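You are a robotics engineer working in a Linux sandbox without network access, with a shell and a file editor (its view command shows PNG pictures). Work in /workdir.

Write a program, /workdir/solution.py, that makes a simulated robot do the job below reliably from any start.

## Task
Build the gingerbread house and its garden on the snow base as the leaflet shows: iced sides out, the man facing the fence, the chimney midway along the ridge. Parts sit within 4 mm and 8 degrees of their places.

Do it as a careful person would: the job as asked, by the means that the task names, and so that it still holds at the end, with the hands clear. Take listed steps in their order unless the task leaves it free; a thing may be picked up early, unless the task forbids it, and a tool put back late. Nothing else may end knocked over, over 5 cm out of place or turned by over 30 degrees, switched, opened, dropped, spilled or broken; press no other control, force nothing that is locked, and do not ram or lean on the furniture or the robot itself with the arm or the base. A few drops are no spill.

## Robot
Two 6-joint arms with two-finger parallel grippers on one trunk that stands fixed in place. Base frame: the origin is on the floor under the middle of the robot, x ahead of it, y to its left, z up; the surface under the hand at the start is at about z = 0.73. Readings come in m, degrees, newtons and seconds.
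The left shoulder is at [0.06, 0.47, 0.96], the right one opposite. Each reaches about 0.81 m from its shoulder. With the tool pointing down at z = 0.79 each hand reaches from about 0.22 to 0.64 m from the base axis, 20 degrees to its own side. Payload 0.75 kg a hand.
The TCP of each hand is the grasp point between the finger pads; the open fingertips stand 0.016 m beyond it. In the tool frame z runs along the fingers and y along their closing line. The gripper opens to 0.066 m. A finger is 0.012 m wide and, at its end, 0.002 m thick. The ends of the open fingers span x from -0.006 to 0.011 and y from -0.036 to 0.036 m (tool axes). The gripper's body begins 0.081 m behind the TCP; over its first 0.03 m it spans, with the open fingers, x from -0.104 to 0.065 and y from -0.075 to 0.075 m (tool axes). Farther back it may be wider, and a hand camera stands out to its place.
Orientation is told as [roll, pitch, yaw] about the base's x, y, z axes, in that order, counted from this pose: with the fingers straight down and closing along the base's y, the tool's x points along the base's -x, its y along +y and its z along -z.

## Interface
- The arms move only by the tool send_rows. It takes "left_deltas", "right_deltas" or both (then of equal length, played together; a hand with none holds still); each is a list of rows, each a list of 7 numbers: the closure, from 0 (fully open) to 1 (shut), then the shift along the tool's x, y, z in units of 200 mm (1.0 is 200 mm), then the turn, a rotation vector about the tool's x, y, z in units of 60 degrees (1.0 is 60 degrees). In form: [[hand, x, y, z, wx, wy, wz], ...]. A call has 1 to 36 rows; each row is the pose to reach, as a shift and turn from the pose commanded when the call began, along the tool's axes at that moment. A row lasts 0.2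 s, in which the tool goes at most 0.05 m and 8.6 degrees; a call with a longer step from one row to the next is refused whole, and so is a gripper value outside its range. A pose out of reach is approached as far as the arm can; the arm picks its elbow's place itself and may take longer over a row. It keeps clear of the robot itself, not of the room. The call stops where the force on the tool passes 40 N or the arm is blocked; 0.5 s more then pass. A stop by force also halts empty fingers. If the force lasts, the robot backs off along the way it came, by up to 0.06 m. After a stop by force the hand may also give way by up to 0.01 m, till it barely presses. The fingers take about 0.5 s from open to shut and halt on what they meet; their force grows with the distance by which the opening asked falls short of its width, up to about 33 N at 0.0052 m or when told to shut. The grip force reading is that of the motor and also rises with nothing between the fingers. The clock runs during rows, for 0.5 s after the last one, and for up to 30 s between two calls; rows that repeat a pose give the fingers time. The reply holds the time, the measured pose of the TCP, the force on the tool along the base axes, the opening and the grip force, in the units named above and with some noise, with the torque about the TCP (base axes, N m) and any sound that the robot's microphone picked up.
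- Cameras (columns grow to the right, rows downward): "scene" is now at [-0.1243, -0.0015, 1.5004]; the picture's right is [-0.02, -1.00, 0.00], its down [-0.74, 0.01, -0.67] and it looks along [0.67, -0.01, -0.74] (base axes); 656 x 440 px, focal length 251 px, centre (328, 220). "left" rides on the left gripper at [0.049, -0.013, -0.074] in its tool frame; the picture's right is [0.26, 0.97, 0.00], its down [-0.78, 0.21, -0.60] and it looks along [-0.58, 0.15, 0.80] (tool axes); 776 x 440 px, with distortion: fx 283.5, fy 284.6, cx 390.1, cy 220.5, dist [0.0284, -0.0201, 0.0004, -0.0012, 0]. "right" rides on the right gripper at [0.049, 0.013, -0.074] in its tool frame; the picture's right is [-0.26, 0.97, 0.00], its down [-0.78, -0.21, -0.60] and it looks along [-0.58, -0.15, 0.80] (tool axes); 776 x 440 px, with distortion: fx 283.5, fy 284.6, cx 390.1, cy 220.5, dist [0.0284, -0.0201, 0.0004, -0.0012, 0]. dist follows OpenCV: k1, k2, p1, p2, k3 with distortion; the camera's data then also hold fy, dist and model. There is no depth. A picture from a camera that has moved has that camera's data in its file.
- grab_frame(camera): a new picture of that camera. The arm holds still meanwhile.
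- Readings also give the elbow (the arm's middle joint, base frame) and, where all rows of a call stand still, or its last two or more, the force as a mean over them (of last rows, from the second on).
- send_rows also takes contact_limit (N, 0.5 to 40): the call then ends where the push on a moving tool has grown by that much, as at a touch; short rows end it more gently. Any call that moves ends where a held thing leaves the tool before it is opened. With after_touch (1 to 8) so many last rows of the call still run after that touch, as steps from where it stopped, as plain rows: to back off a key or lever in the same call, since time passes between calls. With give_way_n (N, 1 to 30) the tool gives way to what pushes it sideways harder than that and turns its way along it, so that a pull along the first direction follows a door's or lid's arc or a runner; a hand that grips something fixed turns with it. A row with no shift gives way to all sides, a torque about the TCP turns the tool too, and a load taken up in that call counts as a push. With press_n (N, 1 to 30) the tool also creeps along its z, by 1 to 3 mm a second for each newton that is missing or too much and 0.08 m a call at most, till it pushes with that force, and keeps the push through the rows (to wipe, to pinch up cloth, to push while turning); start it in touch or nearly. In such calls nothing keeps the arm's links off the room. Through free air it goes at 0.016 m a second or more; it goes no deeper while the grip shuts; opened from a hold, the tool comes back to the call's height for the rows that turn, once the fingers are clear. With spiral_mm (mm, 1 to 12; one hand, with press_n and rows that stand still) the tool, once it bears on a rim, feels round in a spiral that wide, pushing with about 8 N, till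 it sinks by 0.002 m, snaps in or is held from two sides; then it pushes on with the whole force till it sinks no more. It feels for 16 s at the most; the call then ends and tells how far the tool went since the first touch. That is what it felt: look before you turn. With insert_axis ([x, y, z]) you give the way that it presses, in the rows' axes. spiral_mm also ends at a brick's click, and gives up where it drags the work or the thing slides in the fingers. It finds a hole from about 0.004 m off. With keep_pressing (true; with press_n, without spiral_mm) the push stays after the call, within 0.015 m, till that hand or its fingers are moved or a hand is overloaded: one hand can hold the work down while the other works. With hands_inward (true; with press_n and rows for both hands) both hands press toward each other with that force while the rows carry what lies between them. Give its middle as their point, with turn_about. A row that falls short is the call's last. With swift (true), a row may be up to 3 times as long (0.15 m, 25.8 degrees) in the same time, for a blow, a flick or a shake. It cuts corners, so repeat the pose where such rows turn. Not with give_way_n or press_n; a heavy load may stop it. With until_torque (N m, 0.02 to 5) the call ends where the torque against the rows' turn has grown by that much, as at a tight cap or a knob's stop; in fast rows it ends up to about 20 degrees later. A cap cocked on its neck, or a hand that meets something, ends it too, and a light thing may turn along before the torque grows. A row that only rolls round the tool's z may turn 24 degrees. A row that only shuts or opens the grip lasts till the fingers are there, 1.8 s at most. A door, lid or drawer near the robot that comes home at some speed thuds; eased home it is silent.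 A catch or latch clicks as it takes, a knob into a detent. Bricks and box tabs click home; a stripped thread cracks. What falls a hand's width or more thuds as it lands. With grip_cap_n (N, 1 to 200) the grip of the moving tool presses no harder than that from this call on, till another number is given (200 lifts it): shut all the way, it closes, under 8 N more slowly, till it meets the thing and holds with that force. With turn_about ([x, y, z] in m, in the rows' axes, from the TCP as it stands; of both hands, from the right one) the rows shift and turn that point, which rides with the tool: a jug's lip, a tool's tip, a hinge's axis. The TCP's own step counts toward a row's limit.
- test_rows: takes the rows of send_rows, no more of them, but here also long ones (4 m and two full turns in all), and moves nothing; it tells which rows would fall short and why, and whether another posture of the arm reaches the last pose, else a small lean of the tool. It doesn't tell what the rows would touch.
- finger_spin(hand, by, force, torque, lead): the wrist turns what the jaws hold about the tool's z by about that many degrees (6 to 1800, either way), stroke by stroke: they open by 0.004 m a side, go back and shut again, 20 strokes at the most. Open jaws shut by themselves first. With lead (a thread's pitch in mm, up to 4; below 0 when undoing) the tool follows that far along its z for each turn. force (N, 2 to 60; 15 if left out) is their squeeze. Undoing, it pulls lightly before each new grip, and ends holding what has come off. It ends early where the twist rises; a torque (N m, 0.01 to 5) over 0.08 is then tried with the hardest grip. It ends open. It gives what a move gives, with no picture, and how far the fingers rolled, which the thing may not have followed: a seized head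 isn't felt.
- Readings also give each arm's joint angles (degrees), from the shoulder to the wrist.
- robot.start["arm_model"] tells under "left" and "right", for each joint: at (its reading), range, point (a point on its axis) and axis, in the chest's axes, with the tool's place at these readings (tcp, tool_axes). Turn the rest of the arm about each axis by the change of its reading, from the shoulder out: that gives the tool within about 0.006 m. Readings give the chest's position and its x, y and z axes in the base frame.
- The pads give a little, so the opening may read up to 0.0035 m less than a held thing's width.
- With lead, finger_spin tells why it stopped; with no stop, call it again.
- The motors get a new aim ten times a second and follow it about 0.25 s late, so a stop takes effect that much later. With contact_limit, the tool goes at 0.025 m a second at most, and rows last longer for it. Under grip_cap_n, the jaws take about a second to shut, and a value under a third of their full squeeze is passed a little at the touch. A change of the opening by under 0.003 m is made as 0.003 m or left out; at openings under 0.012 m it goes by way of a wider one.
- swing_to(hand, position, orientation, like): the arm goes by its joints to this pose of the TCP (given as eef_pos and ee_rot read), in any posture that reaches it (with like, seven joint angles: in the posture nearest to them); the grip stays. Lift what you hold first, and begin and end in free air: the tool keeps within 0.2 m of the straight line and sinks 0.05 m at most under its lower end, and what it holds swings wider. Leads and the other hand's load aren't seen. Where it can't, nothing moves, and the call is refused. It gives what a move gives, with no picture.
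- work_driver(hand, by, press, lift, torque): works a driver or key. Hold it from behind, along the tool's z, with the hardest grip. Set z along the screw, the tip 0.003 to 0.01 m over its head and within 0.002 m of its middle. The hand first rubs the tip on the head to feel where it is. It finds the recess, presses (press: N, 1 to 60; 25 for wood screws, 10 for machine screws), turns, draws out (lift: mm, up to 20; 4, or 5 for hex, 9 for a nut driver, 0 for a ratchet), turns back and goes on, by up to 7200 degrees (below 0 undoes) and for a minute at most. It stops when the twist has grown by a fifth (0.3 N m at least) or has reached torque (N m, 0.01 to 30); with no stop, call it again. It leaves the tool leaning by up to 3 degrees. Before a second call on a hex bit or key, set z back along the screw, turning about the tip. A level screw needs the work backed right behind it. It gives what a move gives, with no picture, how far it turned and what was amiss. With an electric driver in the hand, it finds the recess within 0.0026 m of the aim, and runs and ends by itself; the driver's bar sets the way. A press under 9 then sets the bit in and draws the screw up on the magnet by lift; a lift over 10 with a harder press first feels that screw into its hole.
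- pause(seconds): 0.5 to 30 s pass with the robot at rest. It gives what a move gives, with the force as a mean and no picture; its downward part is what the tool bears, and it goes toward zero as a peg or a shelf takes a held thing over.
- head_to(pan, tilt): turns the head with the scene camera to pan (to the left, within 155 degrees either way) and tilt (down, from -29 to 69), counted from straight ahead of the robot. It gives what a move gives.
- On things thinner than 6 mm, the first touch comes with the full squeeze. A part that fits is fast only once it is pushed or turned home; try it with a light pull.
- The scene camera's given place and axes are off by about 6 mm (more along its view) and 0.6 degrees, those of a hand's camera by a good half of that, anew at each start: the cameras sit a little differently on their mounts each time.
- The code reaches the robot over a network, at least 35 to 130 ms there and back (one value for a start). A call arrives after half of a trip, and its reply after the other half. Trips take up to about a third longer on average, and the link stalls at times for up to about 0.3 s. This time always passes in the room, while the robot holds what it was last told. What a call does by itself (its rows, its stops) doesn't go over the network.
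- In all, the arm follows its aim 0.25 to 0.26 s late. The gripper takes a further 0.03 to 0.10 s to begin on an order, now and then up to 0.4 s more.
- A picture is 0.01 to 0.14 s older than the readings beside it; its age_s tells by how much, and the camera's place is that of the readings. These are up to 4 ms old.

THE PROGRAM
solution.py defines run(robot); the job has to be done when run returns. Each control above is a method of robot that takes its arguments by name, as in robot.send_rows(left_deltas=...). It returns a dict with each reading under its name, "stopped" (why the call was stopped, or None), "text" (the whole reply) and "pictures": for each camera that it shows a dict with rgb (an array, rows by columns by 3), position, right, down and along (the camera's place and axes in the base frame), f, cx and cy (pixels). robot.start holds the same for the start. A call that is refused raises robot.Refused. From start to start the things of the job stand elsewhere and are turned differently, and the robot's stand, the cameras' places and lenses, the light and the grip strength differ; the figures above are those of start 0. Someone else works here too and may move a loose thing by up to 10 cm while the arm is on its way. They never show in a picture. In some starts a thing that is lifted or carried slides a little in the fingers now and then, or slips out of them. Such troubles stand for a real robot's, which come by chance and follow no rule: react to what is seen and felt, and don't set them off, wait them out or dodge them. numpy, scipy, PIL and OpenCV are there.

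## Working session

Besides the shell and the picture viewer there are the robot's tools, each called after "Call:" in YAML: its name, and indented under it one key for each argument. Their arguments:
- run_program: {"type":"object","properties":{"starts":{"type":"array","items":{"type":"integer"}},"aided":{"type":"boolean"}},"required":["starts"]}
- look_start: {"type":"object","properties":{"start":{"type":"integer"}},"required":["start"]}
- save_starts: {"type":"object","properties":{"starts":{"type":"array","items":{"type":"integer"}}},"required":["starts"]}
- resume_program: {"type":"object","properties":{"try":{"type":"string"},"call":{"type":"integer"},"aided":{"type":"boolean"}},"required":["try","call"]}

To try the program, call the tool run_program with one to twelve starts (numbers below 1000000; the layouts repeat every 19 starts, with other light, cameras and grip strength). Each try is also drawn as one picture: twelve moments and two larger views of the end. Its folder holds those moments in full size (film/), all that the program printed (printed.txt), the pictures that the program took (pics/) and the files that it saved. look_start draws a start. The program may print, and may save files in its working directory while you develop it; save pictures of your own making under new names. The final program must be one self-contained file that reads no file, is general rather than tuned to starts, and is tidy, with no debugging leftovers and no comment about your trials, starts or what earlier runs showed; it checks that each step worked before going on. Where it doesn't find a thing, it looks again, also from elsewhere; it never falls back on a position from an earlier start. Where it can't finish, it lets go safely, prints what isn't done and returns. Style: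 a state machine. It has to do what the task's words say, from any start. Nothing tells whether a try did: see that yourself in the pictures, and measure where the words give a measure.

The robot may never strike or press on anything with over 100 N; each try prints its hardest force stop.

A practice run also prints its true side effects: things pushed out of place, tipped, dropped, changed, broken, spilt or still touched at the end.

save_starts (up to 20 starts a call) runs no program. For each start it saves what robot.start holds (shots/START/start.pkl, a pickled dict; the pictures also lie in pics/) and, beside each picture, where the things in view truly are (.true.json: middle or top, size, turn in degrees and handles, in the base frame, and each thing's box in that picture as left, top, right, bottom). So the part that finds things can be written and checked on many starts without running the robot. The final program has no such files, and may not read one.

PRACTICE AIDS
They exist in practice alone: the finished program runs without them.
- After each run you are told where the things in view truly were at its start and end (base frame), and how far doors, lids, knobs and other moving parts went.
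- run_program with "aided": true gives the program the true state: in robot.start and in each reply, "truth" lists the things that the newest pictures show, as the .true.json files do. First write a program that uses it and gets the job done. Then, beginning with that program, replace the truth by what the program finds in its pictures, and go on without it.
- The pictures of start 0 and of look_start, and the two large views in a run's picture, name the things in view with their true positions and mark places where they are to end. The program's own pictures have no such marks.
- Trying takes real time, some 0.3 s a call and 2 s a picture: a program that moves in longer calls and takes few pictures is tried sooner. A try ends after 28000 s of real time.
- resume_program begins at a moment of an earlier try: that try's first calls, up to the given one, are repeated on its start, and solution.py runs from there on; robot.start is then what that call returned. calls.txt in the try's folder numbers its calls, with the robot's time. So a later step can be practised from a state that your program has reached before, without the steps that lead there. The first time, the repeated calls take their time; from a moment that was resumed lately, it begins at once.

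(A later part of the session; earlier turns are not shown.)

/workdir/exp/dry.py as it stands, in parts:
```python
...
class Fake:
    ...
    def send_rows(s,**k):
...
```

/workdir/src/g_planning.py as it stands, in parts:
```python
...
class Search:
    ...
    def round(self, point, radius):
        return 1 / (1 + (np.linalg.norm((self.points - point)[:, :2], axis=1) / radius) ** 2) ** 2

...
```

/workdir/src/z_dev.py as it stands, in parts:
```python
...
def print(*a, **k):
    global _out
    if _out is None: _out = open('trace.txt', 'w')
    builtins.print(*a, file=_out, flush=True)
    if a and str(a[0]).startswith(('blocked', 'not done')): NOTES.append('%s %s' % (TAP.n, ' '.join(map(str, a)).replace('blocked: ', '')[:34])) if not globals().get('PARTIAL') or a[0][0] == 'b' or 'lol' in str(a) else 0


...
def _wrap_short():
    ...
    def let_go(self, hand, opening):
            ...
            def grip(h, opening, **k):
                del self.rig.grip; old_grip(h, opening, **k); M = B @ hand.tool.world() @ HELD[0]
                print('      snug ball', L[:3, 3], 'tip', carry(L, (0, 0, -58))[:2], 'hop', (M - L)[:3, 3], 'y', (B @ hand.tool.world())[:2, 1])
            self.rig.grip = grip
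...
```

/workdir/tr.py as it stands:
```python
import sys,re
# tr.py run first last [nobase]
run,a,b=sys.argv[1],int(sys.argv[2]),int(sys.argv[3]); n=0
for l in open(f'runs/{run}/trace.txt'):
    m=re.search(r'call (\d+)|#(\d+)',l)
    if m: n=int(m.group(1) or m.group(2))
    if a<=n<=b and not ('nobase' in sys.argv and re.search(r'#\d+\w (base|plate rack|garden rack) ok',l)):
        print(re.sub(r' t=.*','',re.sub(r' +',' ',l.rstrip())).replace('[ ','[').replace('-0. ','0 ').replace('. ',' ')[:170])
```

```bash
cd /workdir && python3 tr.py 034_start9 1088 1125 | grep -v " ok |" | cut -c1-250 | head -60
```

```text
 nudge #1088 1 [1.6 -1 ] [-0.2 -0.5]
 held [0.6 0 0.2 0.6 1 -0.2] 6.0
INSERT [right fence] call 1088
 seat #1088 [0.5 14.4 -0.1 -0.1 0.4 0.2] [-0.9, -1.3, -0.6]
 seat #1089 [0.6 5 0.7 0 -0.1 0.3] [-0.6, 0.2, 1.7]
 seat #1090 [0.8 -0.3 -0.4 0.1 -0.1 0.3] [-4.2, -4.7, 5.2]
 seat #1092 [0.8 -0.3 -0.6 0.1 -0.1 0.5]
 held [0.6 0 0.2 0.6 1.1 -0.2] 6.0
RELEASE [right fence] call 1092
INSPECT [right fence] call 1094
 RESULT right fence True jams 1 [1.2 0.9] [0.5 0.4 -1 ] true [1.3 1.7 0 0 0 ]
CHOOSE [right fence] call 1096
REVIEW [None] call 1096
 back gable NO | #1100r e-1 q0.29 s2 z0.3 d0.2/0.1
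 man NO | #1100r e-14 q0.04 s21 z0.4 d0.1/0.1
 wall NO | #1102l e-1 q0.25 s3 z0.1 d0.1/0.0
 back gable NO | #1104r e-0 q0.32 s1 z0.1 d0.1/0.0
 man NO | #1104r e-12 q0.04 s17 z0.1 d0.0/0.0
 errors [('left wall', 0.7, 1.3), ('right wal', 0.7, 0.9), ('back gabl', 0.8, 0.9), ('front gab', 1.0, 0.8), ('left roof', 2.2, 0.7), ('right roo', 1.9, 0.6), ('chimney',
CHOOSE [None] call 1104
BEGIN_SEARCH [man] call 1104
SCAN [man] call 1107
EXAMINE [man] call 1109
 identify man near [407.2 -29.3 761.8] e63 [410.8 -29.4 755.6] [-0.9 0.2 10 ] true [417 -30 758.] -110.0 90
CHOOSE [man] call 1113
CHOOSE [man] call 1113
CHOOSE [man] call 1113
CHOOSE [man] call 1113
CHOOSE [man] call 1113
CHOOSE [man] call 1113
CHOOSE [man] call 1113
REVIEW [None] call 1113
 back gable NO | #1115l e0 q0.00 s1 z0.0 d1.1/0.9
 back gable NO | #1117r e-1 q0.05 s2 z0.1 d0.0/0.0
 errors [('left wall', 0.8, 1.1), ('right wal', 0.8, 0.7), ('back gabl', 0.7, 0.9), ('front gab', 0.9, 1.0), ('left roof', 2.6, 0.3), ('right roo', 1.9, 1.0), ('chimney',
FINISH [None] call 1119
not done: man
not done: right lollipop
FINAL left wall [-0.8 -0.6 0.5 1 0 ]
FINAL right wall [0 0.1 0.5 1 0 ]
FINAL back gable [-1.2 -0.5 0 0 0 ]
FINAL front gable [-0.4 -0.6 1 1 1 ]
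FINAL left roof panel [-1.9 -0.5 -0.6 0 45 ]
FINAL right roof panel [1.1 0.1 -0.6 0 45 ]
FINAL chimney [-0.4 0.5 1.5 0 0 ]
FINAL left forked tree half [0.6 -0.4 0 0 0 ]
FINAL right forked tree half [0.2 1.7 0 2 0 ]
FINAL left pointed tree half [0 0.4 0 0 0 ]
FINAL right pointed tree half [0.2 1.7 0 0 0 ]
FINAL man [37.8 16.4 -18.5 -69 90 ]
FINAL left lollipop [0.1 -0.8 0.6 0 0 ]
FINAL right lollipop None
FINAL left fence [1.1 -0.4 0 1 0 ]
FINAL right fence [1.3 1.7 0 0 0 ]
```

```bash
cd /workdir && python3 tr.py 034_start4 385 600 | grep -v " ok |\|seat #\|nudge" | cut -c1-150 | head -130 | paste - - | cut -c1-250
```

```text
 held [0.3 -0.3 3.5 0.3 0.3 0 ] 5.7	INSERT [right forked tree half] call 386
 held [0.3 -0.3 3.4 0.3 0.7 0.2] 5.7	RELEASE [right forked tree half] call 390
INSPECT [right forked tree half] call 392	 RESULT right forked tree half True jams 1 [0.8 0.7] [-0.5 0.6 0.1] true [-0.5 1 0 0 0 ]
CHOOSE [right forked tree half] call 394	 grasp right [0.6 67.4 0 89.4 -11.8 -11.8] 0.2 final [549.1 -336.9 771.7]
APPROACH [left pointed tree half] call 394	GRIP [left pointed tree half] call 399
 held [3.7 0.2 2.5 -0.8 1.8 -0.5] 5.3	STEER [left pointed tree half] call 406
BRING [left pointed tree half] call 406	POST [left pointed tree half] call 409
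 held [2.4 -0.1 3.9 -0.8 1.2 -0.5] 5.3	ALIGN [left pointed tree half] call 412
 held [2.4 -0.1 3.9 -0.6 1.2 -0.4] 5.3	INSERT [left pointed tree half] call 421
 held [2.3 -0.2 3.9 -0.7 1.2 -0.3] 5.3	RELEASE [left pointed tree half] call 427
INSPECT [left pointed tree half] call 429	 forked tree NO | #430l e-11 q0.00 s13 z0.1 d0.0/0.0 | #431r e-17 q0.05 s28 z0.4 d0.1/0.1
 pointed tree NO | #430l e-10 q0.16 s17 z1.5 d2.2/3.1 | #431r e-5 q0.37 s21 z2.6 d3.7/2.2	 RESULT left pointed tree half False jams 1 [2.4 0 ] [0.7 -2.3 0 ] true [2 -11.1 33 0 6 ]
CHOOSE [left pointed tree half] call 431	BEGIN_SEARCH [left pointed tree half] call 431
SCAN [left pointed tree half] call 434	SCAN [left pointed tree half] call 436
 block NO | #438l e-1 q0.29 s3 z0.3 d0.2/0.0	SCAN [left pointed tree half] call 438
SCAN [left pointed tree half] call 440	EXAMINE [left pointed tree half] call 443
 identify pointed tree near [458.3 -200.2 757.9] e-50 [441.4 -192.6 759.5] [8.1 1.7 5.7] true [409 -120 750.] -138.0 101	SCAN [left pointed tree half] call 448
EXAMINE [left pointed tree half] call 450	 identify pointed tree near [426 -139.3 746.5] e-27 [417.8 -131.9 748 ] [3.6 3.9 8.5] true [409 -120 750.] -138.0 101
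SCAN [left pointed tree half] call 454	CHOOSE [left pointed tree half] call 454
BEGIN_SEARCH [left pointed tree half] call 454	SCAN [left pointed tree half] call 457
EXAMINE [left pointed tree half] call 459	 identify pointed tree near [423.9 -139.6 747.6] e-27 [416.8 -126.3 745.5] [-4.5 -3.1 -8.4] true [409 -120 750.] -138.0 101
SCAN [left pointed tree half] call 463	SCAN [left pointed tree half] call 465
SCAN [left pointed tree half] call 467	SCAN [left pointed tree half] call 469
 mat NO | #472r e-5 q0.43 s68 z4.2 d2.9/0.3	SCAN [left pointed tree half] call 472
CHOOSE [left pointed tree half] call 472	 grasp right [-0.9 67.4 0 89.8 -7.9 -7.9] 0.1 final [552.1 -246.6 771.4]
APPROACH [left pointed tree half] call 472	GRIP [left pointed tree half] call 476
 held [-2.1 0.1 -1.9 1.6 0 -0.3] 5.3	STEER [left pointed tree half] call 483
BRING [left pointed tree half] call 483	POST [left pointed tree half] call 486
 forked tree NO | #488l e-13 q0.00 s17 z0.0 d0.0/0.0 | #489r e-12 q0.00 s15 z0.0 d0.0/0.0	 held [-2.7 -0.1 -1.1 -0.1 0.7 -0.4] 5.3
ALIGN [left pointed tree half] call 489	 forked tree NO | #492l e-11 q0.00 s14 z0.0 d0.0/0.0 | #493r e-14 q0.00 s19 z0.0 d0.0/0.0
 held [-2.8 -0.1 -0.8 -0.2 0.8 -0.3] 5.3	INSERT [left pointed tree half] call 500
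 forked tree NO | #505l e-4 q0.08 s6 z0.1 d0.0/0.0 | #506r e-19 q0.00 s27 z0.0 d0.0/0.0	 held [-2.8 -0.2 -0.8 -0.3 0.9 -0.3] 5.3
RELEASE [left pointed tree half] call 506	INSPECT [left pointed tree half] call 508
 forked tree NO | #509l e-5 q0.09 s7 z0.4 d0.1/0.1 | #510r e-13 q0.00 s17 z0.0 d0.0/0.0	 RESULT left pointed tree half False jams 1 [3.4 0.8] [1.4 -3 0.5] true [1.9 -3.3 0 0 0 ]
CHOOSE [left pointed tree half] call 510	 grasp right [0.6 67.4 0 89.4 -11.8 -11.8] 0.2 final [363 33.4 789.6]
APPROACH [left pointed tree half] call 510	GRIP [left pointed tree half] call 514
 held [1.9 0 1.1 -0.1 0.3 0.2] 5.3	STEER [left pointed tree half] call 521
BRING [left pointed tree half] call 521	POST [left pointed tree half] call 523
 forked tree NO | #524l e-13 q0.00 s17 z0.0 d0.0/0.0 | #525r e-13 q0.00 s17 z0.0 d0.0/0.0	 held [1.6 -0.1 1.4 -0.2 0.6 0.2] 5.3
ALIGN [left pointed tree half] call 525	 forked tree NO | #528l e-11 q0.01 s14 z0.0 d0.0/0.0 | #529r e-16 q0.00 s21 z0.0 d0.0/0.0
 held [1.5 -0.1 1.4 -0.2 0.7 0.2] 5.3	INSERT [left pointed tree half] call 531
 forked tree NO | #538l e-5 q0.02 s6 z0.1 d0.0/0.0 | #539r e-22 q0.00 s35 z0.0 d0.0/0.0	 held [1.5 -0.3 1.4 -0.3 0.7 0.3] 5.3
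RELEASE [left pointed tree half] call 539	INSPECT [left pointed tree half] call 541
 forked tree NO | #542l e-4 q0.10 s6 z0.3 d0.1/0.1 | #543r e-19 q0.00 s28 z0.0 d0.0/0.0	 RESULT left pointed tree half False jams 1 [7.5 2.1] [-0.5 -7.4 0.4] true [0.9 -6.8 0 0 0 ]
CHOOSE [left pointed tree half] call 543	 grasp left [-2.3 67.3 0 89.9 -3.9 -3.9] 0.0 final [359 31.3 789.3]
APPROACH [left pointed tree half] call 543	GRIP [left pointed tree half] call 548
 held [0.2 0.3 0.8 0.7 0 0 ] 5.1	STEER [left pointed tree half] call 555
BRING [left pointed tree half] call 555	POST [left pointed tree half] call 557
 forked tree NO | #560l e-18 q0.00 s25 z0.0 d0.0/0.0 | #561r e-13 q0.00 s16 z0.0 d0.0/0.0	 held [-0.1 0.5 0.9 0.9 0.4 0 ] 5.1
ALIGN [left pointed tree half] call 561	 forked tree NO | #564l e-22 q0.00 s35 z0.0 d0.0/0.0 | #565r e-10 q0.00 s12 z0.0 d0.0/0.0
 held [0 0.5 0.9 1 0.1 0 ] 5.1	INSERT [left pointed tree half] call 568
 forked tree NO | #573l e-22 q0.00 s35 z0.0 d0.0/0.0 | #574r e-4 q0.06 s6 z0.2 d0.1/0.1	 held [0 0.5 1 1 0.2 0 ] 5.1
RELEASE [left pointed tree half] call 574	INSPECT [left pointed tree half] call 576
 forked tree NO | #577l e-22 q0.00 s35 z0.0 d0.0/0.0 | #578r e-4 q0.04 s5 z0.1 d0.0/0.0	 RESULT left pointed tree half True jams 1 [1.9 1.2] [-0.3 -1.3 1.4] true [-0.1 -1.1 0 0 0 ]
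CHOOSE [left pointed tree half] call 578	CHOOSE [right pointed tree half] call 578
CHOOSE [right pointed tree half] call 578	CHOOSE [right pointed tree half] call 578
CHOOSE [right pointed tree half] call 578	CHOOSE [right pointed tree half] call 578
CHOOSE [right pointed tree half] call 578	CHOOSE [right pointed tree half] call 578
 grasp right [2 54.3 0 89 -15.7 -15.7] 0.8 final [617.3 -235.9 768.9]	APPROACH [man] call 578
GRIP [man] call 582	 held [-1.9 0 -1.4 0.6 1.1 0.2] 6.1
STEER [man] call 589	BRING [man] call 589
POST [man] call 592	 held [-1.4 0.1 -2.5 0.6 0.3 0.3] 6.1
ALIGN [man] call 596	
```

```bash
cd /workdir && ls runs | tr '\n' ' ' | cut -c1-2000; echo; for r in runs/032*; do echo "== $r"; grep -E "RESULT.*lolli|snug" $r/trace.txt | sed 's/  */ /g; s/snug ball//; s/lollipop//; s/jams 1//; s/RESULT//;s/true.*//' | paste - - | cut -c1-150; done; grep "FINAL.*lolli" runs/034*/trace.txt
```

```text
002_start14 003_start14 004_start14 005_start14 006_start14 007_start14 008_start1 008_start2 008_start3 009_start4 010_start4 011_start2 012_start18 012_start2 012_start4 012_start5 012_start7 012_start8 013_start13 013_start18 013_start2 013_start4 013_start7 013_start8 014_start2 015_start2 015_start8 016_start0 016_start1 016_start13 016_start17 016_start2 016_start4 016_start7 016_start8 017_start2 018_start0 018_start1 018_start17 018_start2 018_start4 018_start8 019_start2 020_start0 020_start17 021_start0 021_start17 022_start18 022_start2 023_start18 023_start2 024_start2 025_start18 025_start2 026_start18 026_start2 027_start2 028_start2 029_start2 030_start2 031_start2 032_start18 032_start2 033_start0 033_start1 033_start10 033_start11 033_start14 033_start15 033_start17 033_start9 034_start0 034_start1 034_start14 034_start3 034_start4 034_start9 

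== runs/032_start18
  [0.5 0. 0.6] tip [0.7 0.5] hop [-1. -0.2 -0.4] y [-1. -0.2]	  left  False  [3.5 6.8] [ 0.3 -3.4 0.4] 
  [0.3 0.1 1.8] tip [0.5 0. ] hop [-0.5 0.3 -1.3] y [0.3 1. ]	  left  False  [4.1 7.3] [-4. -0.7 0.4] 
  [ 0.2 -0.1 0.1] tip [ 0.3 -0.2] hop [-0.1 -0. -0.2] y [0.3 1. ]	  left  True  [0.8 1.5] [-0.7 -0.2 0.4] 
  [ 0.3 -0.3 0.8] tip [-0. -0.7] hop [-0. -0. 0.3] y [-1. 0.2]	  right  False  [4.2 8.4] [-0.1 -4.2 0.5] 
  [0.1 0.3 0.9] tip [-0. 1.] hop [-0. -0.2 -0.3] y [-1. -0.3]	  right  True  [0.9 0.4] [-0.4 0.6 0.6] 
  [-0.1 0.6 1.9] tip [0.3 0.3] hop [-0.5 -0.7 0.2] y [0.3 1. ]	  left  False  [3.8 6.6] [-1.2 3.6 0.5] 
  [-0. 0.4 1. ] tip [0. 0.7] hop [-0.1 -0. -0.1] y [0.3 1. ]	  left  True  [0.7 0.7] [-0.1 0.6 0.4] 
  [ 0.3 -0. 2.2] tip [0.6 0.7] hop [-0.1 -1.3 -2.9] y [-1. 0.]	  right  True  [1. 0.3] [0.6 0.6 0.6] 
  [ 0.4 -0.1 1.1] tip [ 0.2 -0.2] hop [-0.1 0. -0.1] y [0.3 1. ]	  left  False  [4. 6.6] [ 3.4 -1.9 0.6] 
  [-0.4 0.1 1.2] tip [-0.7 -0.1] hop [ 0. -0. 0.1] y [0.3 1. ]	  left  True  [0.7 0.4] [-0.3 0.1 0.7] 
  [ 0.1 -0.4 1.3] tip [-0.6 0.2] hop [1.3 1.1 0.7] y [-1. -0.2]	  right  False  [4.5 8.1] [ 2.5 -3.7 0.5] 
  [-0.1 0.5 2. ] tip [-0.2 1.1] hop [ 0.4 -1.2 -1.5] y [-1. 0.3]	  right  False  [ 5.7 10.2] [3.8 4.3 0.5] 
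  [ 0.2 -0.2 0.8] tip [ 0.1 -0.2] hop [-0.9 -0.8 -0.4] y [-1. -0.3]	  right  True  [1.3 1.6] [-1.1 -0.1 0.6] 
  [ 0.5 -0.3 1.6] tip [ 0.7 -0.4] hop [ 0.2 0.1 -0.6] y [0.3 1. ]	  left  True  [0.5 0.5] [ 0.2 -0. 0.5] 
  [-0.1 0.5 1.4] tip [0.4 0.5] hop [ 0.6 -1.3 -1.2] y [-0.9 0.5]	  right  False  [4.7 9.1] [-3.1 -3.5 0.4] 
  [-0.1 -0.1 1.3] tip [-0.3 0.4] hop [-0.2 1.2 0.5] y [-1. 0.2]	  right  False  [4.7 8.5] [-2.2 -4.1 0.4] 
== runs/032_start2
  [-0.3 0. 0.8] tip [-0.2 0.1] hop [-0. -0.1 -0. ] y [-0.8 -0.6]	  left  False  [3.6 6.8] [ 1.4 -3.3 0.7] 
  [ 0.2 -0.5 1. ] tip [-0.3 -0.3] hop [-1.3 1.3 0.3] y [0.3 1. ]	  left  True  [0.7 1.4] [ 0.5 -0. 0.4] 
  [0.1 0.3 1.1] tip [0.3 0.2] hop [ 0.1 -0.6 -1.2] y [-1. -0.]	  right  True  [0.8 0.6] [-0.1 0.3 0.8] 
  [-0. 0. 0.5] tip [0.1 0.2] hop [-0.2 0.1 -0.9] y [0. 1.]	  left  True  [0.5 0.5] [0.3 0.1 0.4] 
  [0.2 0.1 1.4] tip [-0.1 0.1] hop [-0.1 -0. 0.1] y [-1. 0.]	  right  True  [0.7 0.7] [-0. -0.3 0.6] 
  [-0.4 -0.2 0.9] tip [-0.4 -0.3] hop [ 0.1 -0.4 0.1] y [-0. 1.]	  left  True  [0.4 0.1] [ 0.3 -0.1 0.3] 
  [-0.2 -0.3 1.9] tip [0. 0.1] hop [ 0.7 -0.1 0.1] y [-1. 0.2]	  right  False  [4.3 6.5] [0.9 4.2 0.6] 
  [-0.3 0.2 0.8] tip [-0.4 0.5] hop [-0.5 -0.9 -0.6] y [-1. -0.3]	  right  False  [3.5 6.6] [-3. -1.7 0.6] 
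  [-0.3 -0.4 1.6] tip [-0. -0.1] hop [0.2 0.2 0.4] y [-1. -0.]	  right  False  [3.2 5.3] [-3. 0.9 0.7] 
  [-0.1 0.1 1. ] tip [-0.5 0.2] hop [ 0.2 0.7 -0.9] y [-1. -0.3]	  right  True  [0.9 0.3] [-0.4 0.4 0.7] 
  [-0.4 -0.4 0.6] tip [-0.1 -0.6] hop [1.6 1.2 0.1] y [0. 1.]	  left  True  [1.3 1.4] [ 1. -0.8 0.4] 
  [ 0.2 -0.4 1. ] tip [-0. -0.3] hop [0.2 0.6 0. ] y [-0.9 0.5]	  right  False  [3.8 6.3] [-0.4 3.7 0.8] 
  [-0.3 0. 1.5] tip [-0.3 -0.7] hop [0.8 0.1 0.3] y [-0.9 0.5]	  right  False  [ 6. 11.3] [-4. -4.5 0.7] 
  [0.5 0.1 1.1] tip [0.1 0.1] hop [-0.2 -0.1 -0.2] y [-1. 0.3]	  right  True  [0.8 0.5] [-0. 0.4 0.7] 
  [-0.3 0. 0.7] tip [-0.7 -0.1] hop [ 1.2 -0.1 0.2] y [-0. 1.]	  left  True  [0.8 1. ] [ 0. -0.7 0.3] 
  [-0.1 0.4 3.7] tip [-0.1 0.4] hop [0.1 0.3 0.2] y [-1. 0.3]	  right  True  [0.8 0.3] [0. 0.3 0.7] 
runs/034_start0/trace.txt:FINAL left lollipop [ 0.9 -0.1  0.6  0.   0. ]
runs/034_start0/trace.txt:FINAL right lollipop None
runs/034_start1/trace.txt:FINAL left lollipop [1.6 0.5 0.6 0.  0. ]
runs/034_start1/trace.txt:FINAL right lollipop None
runs/034_start14/trace.txt:FINAL left lollipop None
runs/034_start14/trace.txt:FINAL right lollipop [-3.4 -2.9  0.6  0.   7. ]
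runs/034_start3/trace.txt:FINAL left lollipop [ 1.  -0.9  0.6 -0.   0. ]
runs/034_start3/trace.txt:FINAL right lollipop None
runs/034_start4/trace.txt:FINAL left lollipop [-0.6 -1.4  0.6 -0.   2. ]
runs/034_start4/trace.txt:FINAL right lollipop None
runs/034_start9/trace.txt:FINAL left lollipop [ 0.1 -0.8  0.6  0.   0. ]
runs/034_start9/trace.txt:FINAL right lollipop None
```

```bash
cd /workdir && cat > tmp/t.py <<'EOF'
import pickle,numpy as np,sys
for run in sys.argv[1:]:
    L=pickle.load(open(f'/workdir/runs/{run}/log.pkl','rb'))
    st=L['states']; print('==',run)
    for k,(name,spot,n) in enumerate(st[:-1]):
        if name=='release' and 'lolli' in spot:
            j=max(i for i in range(k) if st[i][0]=='post')
            out=''
            for i in range(j,k+1):
                a,b=st[i][2],st[i+1][2]
                T=[[t for t in c[2].get('truth') or [] if 'lolli' in t['name']] for c in L['calls'][a:b]]
                out+=' '+st[i][0][:3]+':'+''.join(('%x'%min(15,t[0]['tilt'])) if t else '-' for t in T)
            T=[t for t in L['calls'][n-1][2].get('truth') or [] if 'lolli' in t['name']]
            if T and abs(T[0]['centre'][2]-.778)<.006 and (T[0]['centre'][1]>0.06)==('left' in spot): print(n,spot[:5],out,T[0]['centre'])
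EOF
python3 tmp/t.py 034_start0 034_start1 034_start3 034_start14 032_start2 032_start18
```

```text
== 034_start0
534 left   pos:000 ali:111010 ins:000 bal:11 rel:27 [0.397, 0.121, 0.777]
567 left   pos:0000 ali:0000100 ins:000 bal:01 rel:88 [0.398, 0.12, 0.778]
596 left   pos:00 ali:00000111 ins:111 bal:1 rel:00 [0.398, 0.12, 0.778]
== 034_start1
534 left   pos:2222 ali:1111001 ins:111 bal:111111 rel:77 [0.422, 0.121, 0.779]
564 left   pos:11 ali:00011102 ins:222 bal:01 rel:66 [0.422, 0.121, 0.777]
594 left   pos:00 ali:00000000 ins:222 bal:11 rel:77 [0.422, 0.121, 0.778]
640 left   pos:111 ali:0000000011111 ali:11110011 ins:111 bal:0 rel:66 [0.421, 0.121, 0.779]
669 left   pos:00 ali:0000100 ins:111 bal: rel:00 [0.421, 0.121, 0.777]
== 034_start3
685 left   pos:000 ali:1110010 ali:222221 ins:111 bal: rel:77 [0.432, 0.129, 0.777]
716 left   pos:2222 ali:1111111 ins:111 bal: rel:66 [0.432, 0.13, 0.778]
745 left   pos:00 ali:000002 ins:222 bal:1 rel:66 [0.432, 0.13, 0.777]
779 left   pos:111 ali:11100101002 ins:111 bal:0 rel:77 [0.432, 0.129, 0.777]
807 left   pos:00 ali:00000001 ins:000 bal: rel:89 [0.432, 0.13, 0.779]
839 left   pos:00 ali:0000001111 ins:111 bal:10 rel:00 [0.432, 0.129, 0.778]
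== 034_start14
604 left   pos:22 ali:222222221 ali:1111111 ins:111 bal:10 rel:00 [0.395, 0.121, 0.778]
670 right  pos:1111 ali:111111111 ins:111 bal: rel:cc [0.558, -0.021, 0.777]
701 right  pos:11 ali:0010000 ins:111 bal:111 rel:88 [0.559, -0.021, 0.777]
728 right  pos:11 ali:1110001 ins:000 bal: rel:cc [0.558, -0.021, 0.777]
757 right  pos:11 ali:000100 ins:111 bal:11 rel:aa [0.558, -0.021, 0.778]
796 right  pos:11 ali:111011 ali:1111111111 ins:000 bal:00 rel:99 [0.559, -0.021, 0.777]
832 right  pos:11 ali:11000001 ins:222 bal:221211 rel:aa [0.558, -0.021, 0.777]
863 right  pos:00 ali:0000000 ins:111 bal:000 rel:11 [0.559, -0.021, 0.778]
961 right  pos:11 ali:11111111112 ins:333 bal:3 rel:99 [0.557, -0.022, 0.777]
990 right  pos:00 ali:11111011 ins:222 bal:2 rel:79 [0.558, -0.021, 0.777]
1020 right  pos:00 ali:1110112 ins:222 bal: rel:88 [0.558, -0.022, 0.777]
1057 right  pos:11 ali:1111111 ali:44411112 ins:222 bal:2 rel:bb [0.557, -0.022, 0.78]
1088 right  pos:00 ali:0001000 ins:000 bal:0 rel:88 [0.558, -0.021, 0.778]
1124 right  pos:00 ali:00001111 ins:11000 bal:111111 rel:88 [0.558, -0.021, 0.777]
1156 right  pos:11 ali:111111112 ins:222 bal:22 rel:77 [0.558, -0.022, 0.779]
== 032_start2
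157 right  pos:1111 ali:00000000 ins:1111 rel:11 [0.555, -0.016, 0.777]
245 right  pos:0111 ali:00000000 ins:000011 rel:10 [0.554, -0.016, 0.777]
312 right  pos:0000 ali:00000000 ins:1111000 rel:77 [0.554, -0.016, 0.778]
344 right  pos:11 ali:00010010 ins:0000000 rel:76 [0.554, -0.016, 0.777]
383 right  pos:000 ali:0000110111111 ins:111011 rel:66 [0.554, -0.016, 0.778]
416 right  pos:00 ali:000110101001 ins:111 rel:00 [0.554, -0.015, 0.777]
480 right  pos:0000 ali:000001000 ins:000 rel:77 [0.554, -0.016, 0.777]
513 right  pos:00 ali:000011111 ins:1111111 rel:bb [0.554, -0.016, 0.778]
541 right  pos:00 ali:00001 ins:00001 rel:00 [0.555, -0.015, 0.777]
606 right  pos:0000 ali:000001 ins:00000 rel:00 [0.554, -0.015, 0.78]
== 032_start18
112 left   pos:000 ali:0000000113 ins:1111 rel:77 [0.387, 0.119, 0.777]
145 left   pos:0000 ali:0001001011 ins:111 rel:88 [0.387, 0.12, 0.779]
176 left   pos:22 ali:000100100 ins:0000 rel:11 [0.385, 0.12, 0.777]
275 left   pos:1111 ali:000001 ins:11111 rel:77 [0.386, 0.12, 0.779]
304 left   pos:000 ali:0000011 ins:1111 rel:00 [0.386, 0.12, 0.777]
371 left   pos:0000 ali:111010000 ins:1111 rel:77 [0.385, 0.119, 0.778]
399 left   pos:11 ali:0000000 ins:0000 rel:10 [0.385, 0.12, 0.778]
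544 left   pos:1111 ali:111010100001 ins:000 rel:00 [0.386, 0.119, 0.778]
```

```bash
cd /workdir && printf 'def run(robot):\n    pass\n' > solution.py
```

```text
(no output)
```

Call:
resume_program:
  try: "034_start1"
  call: 678

```text
start 1: the program ran to its end; ended at 1006 s after 0 calls; force stops 0; side effects: none; picture: runs/035_start1/film.png
truly, at the start (base frame, m): snow base middle [0.52, 0.006, 0.746], turned -64.0 degrees; gingerbread side wall middle [0.407, 0.335, 0.776], turned -90.0 degrees; gingerbread side wall middle [0.459, 0.335, 0.776], turned -90.0 degrees; gingerbread front gable middle [0.667, 0.335, 0.797], turned -90.0 degrees; gingerbread back gable middle [0.615, 0.335, 0.797], turned -90.0 degrees; gingerbread roof panel middle [0.511, 0.335, 0.784], turned -90.0 degrees; gingerbread roof panel middle [0.563, 0.335, 0.784], turned -90.0 degrees; gingerbread chimney middle [0.617, -0.325, 0.773], turned -90.0 degrees; forked tree half middle [0.482, -0.235, 0.771], turned -90.0 degrees; pointed tree half middle [0.547, -0.235, 0.774], turned -90.0 degrees; forked tree half middle [0.482, -0.325, 0.771], turned -90.0 degrees; pointed tree half middle [0.547, -0.325, 0.774], turned -90.0 degrees; gingerbread fence middle [0.417, -0.231, 0.76], turned -90.0 degrees; gingerbread fence middle [0.417, -0.329, 0.76], turned -90.0 degrees; gingerbread man middle [0.612, -0.223, 0.771], turned -90.0 degrees; red lollipop middle [0.689, -0.209, 0.741], turned 91.0 degrees
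truly, at the end (base frame, m): snow base middle [0.456, -0.003, 0.746], turned -41.0 degrees; gingerbread side wall middle [0.446, 0.054, 0.782], turned -131.0 degrees; gingerbread side wall middle [0.513, -0.005, 0.782], turned 48.0 degrees; gingerbread front gable middle [0.452, -0.005, 0.813], turned -42.0 degrees; gingerbread back gable middle [0.506, 0.054, 0.813], turned 138.0 degrees; gingerbread roof panel middle [0.452, 0.049, 0.841], turned -132.0 degrees; gingerbread roof panel middle [0.506, 0.0, 0.841], turned 48.0 degrees; gingerbread chimney middle [0.478, 0.024, 0.89], turned -42.0 degrees; forked tree half middle [0.354, 0.035, 0.776], turned 139.0 degrees; pointed tree half middle [0.354, 0.035, 0.79], turned -131.0 degrees; forked tree half middle [0.506, -0.099, 0.776], turned 138.0 degrees; pointed tree half middle [0.507, -0.1, 0.79], turned -132.0 degrees; gingerbread fence middle [0.417, -0.232, 0.76], turned -90.0 degrees; gingerbread fence middle [0.417, -0.33, 0.76], turned -90.0 degrees; gingerbread man middle [0.395, -0.018, 0.777], turned -42.0 degrees; red lollipop middle [0.421, 0.121, 0.777], turned -133.0 degrees
```

```bash
cd /workdir; cat solution.py; python3 tr.py 034_start1 672 700 | cut -c1-160 | head -30; sed -n 680,686p runs/034_start1/calls.txt | cut -c1-200
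```

```text
def run(robot):
    pass
 base ok | #672l e46 q0.92 s72 z0.3 d0.1/0.0 | #673r e53 q0.98 s76 z0.3 d0.1/0.0
 lollipop ok | #672l e21 q0.93 s23 z0.7 d0.7/0.6 | #673r e16 q0.82 s16 z0.8 d0.8/0.2
 RESULT left lollipop True jams 1 [0.8 0.2] [0.5 -0.4 0.4] true [0.2 0.6 0.6 0 0 ]
CHOOSE [left lollipop] call 673
 grasp right [3.2 -16.7 -36.4 -41.9 37.3 89.8] 6.7 [689.9 -206.9 738.2]
APPROACH [right lollipop] call 673
 mat ok | #675r e31 q0.96 s30 z0.9 d0.7/0.3
 lollipop ok | #675r e20 q0.88 s22 z0.5 d1.0/1.0
 mat ok | #677r e28 q0.97 s25 z0.2 d0.1/0.0
 lollipop ok | #677r e19 q0.83 s21 z0.3 d0.2/0.7
GRIP [right lollipop] call 677
 STOP 683 stopped in row 1 (right hand): the held thing left the tool; the commanded pose is now the measured one
NOTE_DROP [right lollipop] call 683
CHOOSE [right lollipop] call 684
BEGIN_SEARCH [right lollipop] call 684
 mat ok | #687s e39 q0.99 s48 z2.2 d9.5/0.6
 base ok | #687s e7 q0.51 s45 z2.2 d1.6/0.1
SCAN [right lollipop] call 687
 base ok | #690r e24 q0.84 s29 z0.6 d1.1/0.2
 garden rack ok | #690r e31 q0.72 s127 z1.2 d0.7/0.2
 block ok | #690r e36 q1.00 s35 z1.6 d0.8/0.2
 mat ok | #690r e38 q0.93 s45 z1.0 d0.6/0.0
EXAMINE [right lollipop] call 690
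 garden rack ok | #692r e40 q0.91 s71 z2.6 d1.4/0.9
 block ok | #692r e45 q1.00 s53 z1.4 d0.3/0.3
 mat ok | #692r e34 q0.94 s36 z1.4 d0.6/0.1
 base ok | #694r e44 q0.90 s87 z1.8 d2.4/0.2
 plate rack ok | #694r e29 q0.78 s55 z1.4 d1.2/0.3
 garden rack ok | #694r e27 q0.78 s39 z2.6 d1.8/0.3
 block ok | #694r e36 q0.98 s38 z2.2 d1.2/0.2
680 1007.0 s send_rows
681 1008.1 s send_rows
682 1009.3 s send_rows
683 1010.5 s send_rows
684 1012.4 s send_rows
685 1016.5 s send_rows
686 1021.5 s send_rows
```

Call:
resume_program:
  try: "034_start1"
  call: 682

```text
start 1: the program ran to its end; ended at 1009 s after 0 calls; force stops 0; side effects: house pop broken; house pop is still touched; picture: runs/036_start1/film.png
truly, at the start (base frame, m): snow base middle [0.52, 0.006, 0.746], turned -64.0 degrees; gingerbread side wall middle [0.407, 0.335, 0.776], turned -90.0 degrees; gingerbread side wall middle [0.459, 0.335, 0.776], turned -90.0 degrees; gingerbread front gable middle [0.667, 0.335, 0.797], turned -90.0 degrees; gingerbread back gable middle [0.615, 0.335, 0.797], turned -90.0 degrees; gingerbread roof panel middle [0.511, 0.335, 0.784], turned -90.0 degrees; gingerbread roof panel middle [0.563, 0.335, 0.784], turned -90.0 degrees; gingerbread chimney middle [0.617, -0.325, 0.773], turned -90.0 degrees; forked tree half middle [0.482, -0.235, 0.771], turned -90.0 degrees; pointed tree half middle [0.547, -0.235, 0.774], turned -90.0 degrees; forked tree half middle [0.482, -0.325, 0.771], turned -90.0 degrees; pointed tree half middle [0.547, -0.325, 0.774], turned -90.0 degrees; gingerbread fence middle [0.417, -0.231, 0.76], turned -90.0 degrees; gingerbread fence middle [0.417, -0.329, 0.76], turned -90.0 degrees; gingerbread man middle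 [0.612, -0.223, 0.771], turned -90.0 degrees; red lollipop middle [0.689, -0.209, 0.741], turned 91.0 degrees
truly, at the end (base frame, m): snow base middle [0.456, -0.003, 0.746], turned -41.0 degrees; gingerbread side wall middle [0.446, 0.054, 0.782], turned -131.0 degrees; gingerbread side wall middle [0.513, -0.005, 0.782], turned 48.0 degrees; gingerbread front gable middle [0.452, -0.005, 0.813], turned -42.0 degrees; gingerbread back gable middle [0.506, 0.054, 0.813], turned 138.0 degrees; gingerbread roof panel middle [0.452, 0.049, 0.841], turned -132.0 degrees; gingerbread roof panel middle [0.506, 0.0, 0.841], turned 48.0 degrees; gingerbread chimney middle [0.478, 0.024, 0.89], turned -42.0 degrees; forked tree half middle [0.354, 0.035, 0.776], turned 139.0 degrees; pointed tree half middle [0.354, 0.035, 0.79], turned -131.0 degrees; forked tree half middle [0.506, -0.099, 0.776], turned 138.0 degrees; pointed tree half middle [0.507, -0.1, 0.79], turned -132.0 degrees; gingerbread fence middle [0.417, -0.232, 0.76], turned -90.0 degrees; gingerbread fence middle [0.417, -0.33, 0.76], turned -90.0 degrees; gingerbread man middle [0.395, -0.018, 0.777], turned -42.0 degrees; red lollipop middle [0.421, 0.121, 0.777], turned -133.0 degrees
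```

```bash
cd /workdir && cat > tmp/t.py <<'EOF'
import pickle,numpy as np,collections
D=collections.defaultdict(list)
for s in (0,1,3,4,9,14):
    L=pickle.load(open(f'/workdir/runs/034_start{s}/log.pkl','rb')); C=L['calls']
    for n,c in enumerate(C):
        if 'grip_cap_n' in c[1]:
            k=[x for x in c[1] if x.endswith('deltas')][0]; h=k[:-7]
            ask=round(66*(1-c[1][k][0][0]),1)
            nxt=[d[2] for d in C[n:n+6] if h+'_opening' in d[2]][:3]
            D[(ask,c[1]['grip_cap_n'])].append((s,n+1,h[0],[(round(r[h+'_opening']*1000,1),round(r[h+'_gripper_force'])) for r in nxt],round(c[2]['t']-[d[2]['t'] for d in C[:n] if 't' in d[2]][-1],1)))
for k,v in D.items():
    print(k,len(v),collections.Counter(x[3][0][1] for x in v), 'dt',collections.Counter(x[4] for x in v).most_common(4))
    if k[0]<1.8:
        for x in v: print('   ',x)
L=pickle.load(open(f'/workdir/runs/034_start1/log.pkl','rb')); print(L['calls'][681][2]['text'][:900])
EOF
python3 tmp/t.py
```

```text
(2.0, 20) 36 Counter({20: 21, 24: 3, 17: 3, 21: 2, 16: 2, 29: 1, 25: 1, 22: 1, 28: 1, 19: 1}) dt [(1.9, 9), (2.1, 4), (1.8, 4), (1.6, 4)]
(3.0, 15) 50 Counter({17: 16, 16: 9, 15: 5, 12: 5, 14: 4, 29: 3, 13: 2, 18: 1, 31: 1, 30: 1, 25: 1, 23: 1, 28: 1}) dt [(2.2, 7), (2.1, 5), (1.4, 5), (2.3, 5)]
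(3.6, 12) 64 Counter({10: 47, 9: 15, 11: 2}) dt [(2.0, 20), (1.8, 12), (2.2, 10), (2.1, 7)]
(1.6, 12) 7 Counter({33: 2, 10: 2, 7: 2, 32: 1}) dt [(2.3, 3), (1.9, 1), (1.2, 1), (1.7, 1)]
    (0, 622, 'l', [(2.7, 32), (3.0, 7), (3.0, 7)], 1.9)
    (1, 682, 'r', [(1.6, 33), (1.3, 32), (1.3, 32)], 1.2)
    (3, 850, 'r', [(3.1, 10), (3.1, 10), (3.1, 10)], 2.3)
    (3, 863, 'l', [(2.4, 33), (2.0, 33), (1.9, 33)], 1.7)
    (4, 715, 'l', [(2.1, 10), (1.9, 9), (1.7, 9)], 2.3)
    (9, 569, 'l', [(3.0, 7), (3.0, 7), (3.0, 7)], 2.0)
    (14, 631, 'l', [(3.0, 7), (3.1, 6), (3.2, 6)], 2.3)
t: 1009.3
left_eef_pos: [0.4176, 0.1291, 0.8421]
left_ee_rot: [-3.2, -13.0, -37.8]
left_contact_force: [2.3, -2.0, -1.1]
left_mean force: [2.01, -1.91, -1.66]
left_ft_torque: [0.01, -0.07, 0.01]
left_opening: 0.0356
left_gripper_force: 0.0
left_joint angles: [42.8, 28.2, 0.0, 94.0, 2.9, 44.7, 2.8]
left_elbow: [0.2029, 0.3381, 1.196]
right_eef_pos: [0.6766, -0.2145, 0.7563]
right_ee_rot: [-11.3, -38.2, 6.0]
right_contact_force: [-6.2, -4.3, 1.6]
right_mean force: [-5.67, -3.41, 2.05]
right_ft_torque: [0.04, -0.06, 0.06]
right_opening: 0.0016
right_gripper_force: 33.1
right_joint angles: [29.8, 64.0, 0.0, 51.2, -40.6, 40.7, 53.5]
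right_elbow: [0.317, -0.323, 1.038]
right joints allow a turn about the tool's z of: [120.0, -230.0]
chest position: [-0.0001, 0.0, 0.96]
chest axes: [[1.0, 0.0, 0.0], [0.0, 1.0, 0.0], [0.0, 0.0, 1.0]]
head pan, tilt: [0.0, 47.9]
```

```bash
cd /workdir && cat > solution.py <<'EOF'
def run(robot):
    def go(w, n=1, **k):
        r = robot.send_rows(right_deltas=[[1 - w / 66, 0, 0, 0, 0, 0, 0]] * n, **k)
        return '%.1f/%.0f' % (r['right_opening'] * 1000, r['right_gripper_force'])
    go(16, grip_cap_n=200)
    for w in (5, 4, 3.5, 3, 2.5, 2.2, 3, 2.5, 2.2):
        print(w, go(16), go(w), go(w, 3), end=' | ')
    go(16)
EOF
```

```text
(no output)
```

Call:
resume_program:
  try: "034_start1"
  call: 681

```text
start 1: the program ran to its end; ended at 1038 s after 29 calls; force stops 0; side effects: house pop broken; house board is still touched; house pop is still touched; picture: runs/037_start1/film.png
truly, at the start (base frame, m): snow base middle [0.52, 0.006, 0.746], turned -64.0 degrees; gingerbread side wall middle [0.407, 0.335, 0.776], turned -90.0 degrees; gingerbread side wall middle [0.459, 0.335, 0.776], turned -90.0 degrees; gingerbread front gable middle [0.667, 0.335, 0.797], turned -90.0 degrees; gingerbread back gable middle [0.615, 0.335, 0.797], turned -90.0 degrees; gingerbread roof panel middle [0.511, 0.335, 0.784], turned -90.0 degrees; gingerbread roof panel middle [0.563, 0.335, 0.784], turned -90.0 degrees; gingerbread chimney middle [0.617, -0.325, 0.773], turned -90.0 degrees; forked tree half middle [0.482, -0.235, 0.771], turned -90.0 degrees; pointed tree half middle [0.547, -0.235, 0.774], turned -90.0 degrees; forked tree half middle [0.482, -0.325, 0.771], turned -90.0 degrees; pointed tree half middle [0.547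, -0.325, 0.774], turned -90.0 degrees; gingerbread fence middle [0.417, -0.231, 0.76], turned -90.0 degrees; gingerbread fence middle [0.417, -0.329, 0.76], turned -90.0 degrees; gingerbread man middle [0.612, -0.223, 0.771], turned -90.0 degrees; red lollipop middle [0.689, -0.209, 0.741], turned 91.0 degrees
truly, at the end (base frame, m): snow base middle [0.456, -0.002, 0.746], turned -41.0 degrees; gingerbread side wall middle [0.446, 0.054, 0.782], turned -131.0 degrees; gingerbread side wall middle [0.513, -0.005, 0.782], turned 48.0 degrees; gingerbread front gable middle [0.453, -0.005, 0.813], turned -42.0 degrees; gingerbread back gable middle [0.506, 0.055, 0.813], turned 138.0 degrees; gingerbread roof panel middle [0.452, 0.049, 0.841], turned -132.0 degrees; gingerbread roof panel middle [0.506, 0.0, 0.841], turned 48.0 degrees; gingerbread chimney middle [0.478, 0.024, 0.89], turned -42.0 degrees; forked tree half middle [0.354, 0.035, 0.776], turned 139.0 degrees; pointed tree half middle [0.354, 0.035, 0.79], turned -131.0 degrees; forked tree half middle [0.507, -0.099, 0.776], turned 138.0 degrees; pointed tree half middle [0.507, -0.1, 0.79], turned -132.0 degrees; gingerbread fence middle [0.417, -0.232, 0.76], turned -90.0 degrees; gingerbread fence middle [0.417, -0.33, 0.76], turned -90.0 degrees; gingerbread man middle [0.395, -0.018, 0.777], turned -42.0 degrees; red lollipop middle [0.422, 0.121, 0.777], turned -133.0 degrees
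5 15.6/0 5.2/0 5.2/0 | 4 16.4/0 4.7/0 4.7/0 | 3.5 15.6/0 3.9/2 3.9/2 | 3 15.9/0 3.1/1 3.1/2 | 2.5 16.1/0 3.4/3 3.1/3 | 2.2 16.1/0 3.1/3 2.9/2 | 3 15.9/0 2.1/0 2.1/0 | 2.5 16.1/0 2.1/0 2.1/0 | 2.2 15.9/0 1.8/0 1.8/0 |
```

```bash
cd /workdir && printf 'def run(robot):\n    pass\n' > solution.py; python3 - <<'EOF'
import pickle,numpy as np
L=pickle.load(open('/workdir/runs/034_start1/log.pkl','rb'))
for n in range(676,684):
    c=L['calls'][n-1]; r=c[2]
    if 'right_eef_pos' in r: print(n,r['right_eef_pos'],r['right_ee_rot'],r['right_contact_force'],r['right_opening'],len(c[1].get('right_deltas',[])))
EOF
python3 show.py 034_start1 677 3 1 300,150,560,360 2>&1 | tail -2; head -12 show.py
```

```text
676 [0.6582, -0.2104, 0.7748] [-10.6, -38.4, 5.6] [-5.0, -3.5, 1.8] 0.0156 3
678 [0.6713, -0.2117, 0.7602] [-11.2, -38.5, 6.0] [-6.4, -3.4, 2.1] 0.0156 5
679 [0.6728, -0.2121, 0.7605] [-11.3, -38.4, 5.7] [-6.9, -3.2, 2.7] 0.0156 1
680 [0.6726, -0.2129, 0.7582] [-10.9, -38.4, 5.8] [7.1, 3.4, -3.5] 0.0156 1
681 [0.6766, -0.2151, 0.7561] [-11.3, -38.5, 5.6] [-5.6, -3.7, 2.0] 0.0156 2
682 [0.6766, -0.2145, 0.7563] [-11.3, -38.2, 6.0] [-6.2, -4.3, 1.6] 0.0016 1
683 [0.6767, -0.2156, 0.7563] [-11.5, -38.3, 5.7] [-2.2, -1.3, 1.4] 0.0013 9
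import sys,pickle,cv2,numpy as np,glob
# show.py run n1,n2,... [scale] [cols] [crop x0,y0,x1,y1 | auto] [raw]
run=sys.argv[1]; L=pickle.load(open(f'runs/{run}/log.pkl','rb'))
ids=[int(t) for t in sys.argv[2].split(',')]; k=float(sys.argv[3]) if len(sys.argv)>3 else 1; nc=int(sys.argv[4]) if len(sys.argv)>4 else 2
crop=[int(t) for t in sys.argv[5].split(',')] if len(sys.argv)>5 and sys.argv[5]!='-' else None
ims=[]; files=dict(zip([i+1 for i,c in enumerate(L['calls']) if c[0]=='grab_frame'][::-1],sorted([f for f in glob.glob(f'runs/{run}/pics/*.png') if '/000_' not in f],key=lambda f:int(f.split('/')[-1].split('_')[0]))[::-1]))
for n in ids:
    f=files[n]; im=cv2.imread(f); scene='scene' in f
    im=(255*(im/255.)**0.8).astype(np.uint8)
    im=cv2.resize(im,None,fx=k,fy=k,interpolation=cv2.INTER_CUBIC if k>=1 else cv2.INTER_AREA)
    if 'raw' not in sys.argv:
      for o in L['obs']:
```

Call:
resume_program:
  try: "034_start1"
  call: 681

```text
start 1: the program ran to its end; ended at 1008 s after 0 calls; force stops 0; side effects: none; picture: runs/038_start1/film.png
truly, at the start (base frame, m): snow base middle [0.52, 0.006, 0.746], turned -64.0 degrees; gingerbread side wall middle [0.407, 0.335, 0.776], turned -90.0 degrees; gingerbread side wall middle [0.459, 0.335, 0.776], turned -90.0 degrees; gingerbread front gable middle [0.667, 0.335, 0.797], turned -90.0 degrees; gingerbread back gable middle [0.615, 0.335, 0.797], turned -90.0 degrees; gingerbread roof panel middle [0.511, 0.335, 0.784], turned -90.0 degrees; gingerbread roof panel middle [0.563, 0.335, 0.784], turned -90.0 degrees; gingerbread chimney middle [0.617, -0.325, 0.773], turned -90.0 degrees; forked tree half middle [0.482, -0.235, 0.771], turned -90.0 degrees; pointed tree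 half middle [0.547, -0.235, 0.774], turned -90.0 degrees; forked tree half middle [0.482, -0.325, 0.771], turned -90.0 degrees; pointed tree half middle [0.547, -0.325, 0.774], turned -90.0 degrees; gingerbread fence middle [0.417, -0.231, 0.76], turned -90.0 degrees; gingerbread fence middle [0.417, -0.329, 0.76], turned -90.0 degrees; gingerbread man middle [0.612, -0.223, 0.771], turned -90.0 degrees; red lollipop middle [0.689, -0.209, 0.741], turned 91.0 degrees
truly, at the end (base frame, m): snow base middle [0.456, -0.003, 0.746], turned -41.0 degrees; gingerbread side wall middle [0.446, 0.054, 0.782], turned -131.0 degrees; gingerbread side wall middle [0.513, -0.005, 0.782], turned 48.0 degrees; gingerbread front gable middle [0.452, -0.005, 0.813], turned -42.0 degrees; gingerbread back gable middle [0.506, 0.054, 0.813], turned 138.0 degrees; gingerbread roof panel middle [0.452, 0.049, 0.841], turned -132.0 degrees; gingerbread roof panel middle [0.506, 0.0, 0.841], turned 48.0 degrees; gingerbread chimney middle [0.478, 0.024, 0.89], turned -42.0 degrees; forked tree half middle [0.354, 0.035, 0.776], turned 139.0 degrees; pointed tree half middle [0.354, 0.035, 0.79], turned -131.0 degrees; forked tree half middle [0.506, -0.099, 0.776], turned 138.0 degrees; pointed tree half middle [0.507, -0.1, 0.79], turned -132.0 degrees; gingerbread fence middle [0.417, -0.232, 0.76], turned -90.0 degrees; gingerbread fence middle [0.417, -0.33, 0.76], turned -90.0 degrees; gingerbread man middle [0.395, -0.018, 0.777], turned -42.0 degrees; red lollipop middle [0.421, 0.121, 0.777], turned -133.0 degrees
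```

Call:
resume_program:
  try: "034_start9"
  call: 568

```text
start 9: the program ran to its end; ended at 885 s after 0 calls; force stops 0; side effects: house pop is still touched; picture: runs/039_start9/film.png
truly, at the start (base frame, m): snow base middle [0.5, 0.067, 0.746], turned 6.0 degrees; gingerbread side wall middle [0.357, 0.335, 0.776], turned -90.0 degrees; gingerbread side wall middle [0.409, 0.335, 0.776], turned -90.0 degrees; gingerbread front gable middle [0.617, 0.335, 0.797], turned -90.0 degrees; gingerbread back gable middle [0.565, 0.335, 0.797], turned -90.0 degrees; gingerbread roof panel middle [0.461, 0.335, 0.784], turned -90.0 degrees; gingerbread roof panel middle [0.513, 0.335, 0.784], turned -90.0 degrees; gingerbread chimney middle [0.567, -0.325, 0.773], turned -90.0 degrees; forked tree half middle [0.432, -0.235, 0.771], turned -90.0 degrees; pointed tree half middle [0.497, -0.235, 0.774], turned -90.0 degrees; forked tree half middle [0.432, -0.325, 0.771], turned -90.0 degrees; pointed tree half middle [0.497, -0.325, 0.774], turned -90.0 degrees; gingerbread fence middle [0.367, -0.231, 0.76], turned -90.0 degrees; gingerbread fence middle [0.367, -0.329, 0.76], turned -90.0 degrees; gingerbread man middle [0.562, -0.223, 0.771], turned -90.0 degrees; red lollipop middle [0.649, -0.316, 0.759], turned 101.0 degrees
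truly, at the end (base frame, m): snow base middle [0.44, -0.002, 0.746], turned -41.0 degrees; gingerbread side wall middle [0.428, 0.054, 0.782], turned -131.0 degrees; gingerbread side wall middle [0.496, -0.005, 0.782], turned 50.0 degrees; gingerbread front gable middle [0.436, -0.006, 0.813], turned -41.0 degrees; gingerbread back gable middle [0.487, 0.055, 0.813], turned 140.0 degrees; gingerbread roof panel middle [0.434, 0.049, 0.841], turned -131.0 degrees; gingerbread roof panel middle [0.489, 0.001, 0.841], turned 49.0 degrees; gingerbread chimney middle [0.462, 0.025, 0.89], turned -41.0 degrees; forked tree half middle [0.337, 0.034, 0.776], turned 139.0 degrees; pointed tree half middle [0.336, 0.035, 0.79], turned -131.0 degrees; forked tree half middle [0.492, -0.099, 0.776], turned -41.0 degrees; pointed tree half middle [0.491, -0.098, 0.79], turned -131.0 degrees; gingerbread fence middle [0.367, -0.232, 0.76], turned -90.0 degrees; gingerbread fence middle [0.367, -0.33, 0.76], turned -90.0 degrees; gingerbread man middle [0.379, -0.019, 0.777], turned -41.0 degrees; red lollipop middle [0.403, 0.121, 0.777], turned -1.0 degrees
```

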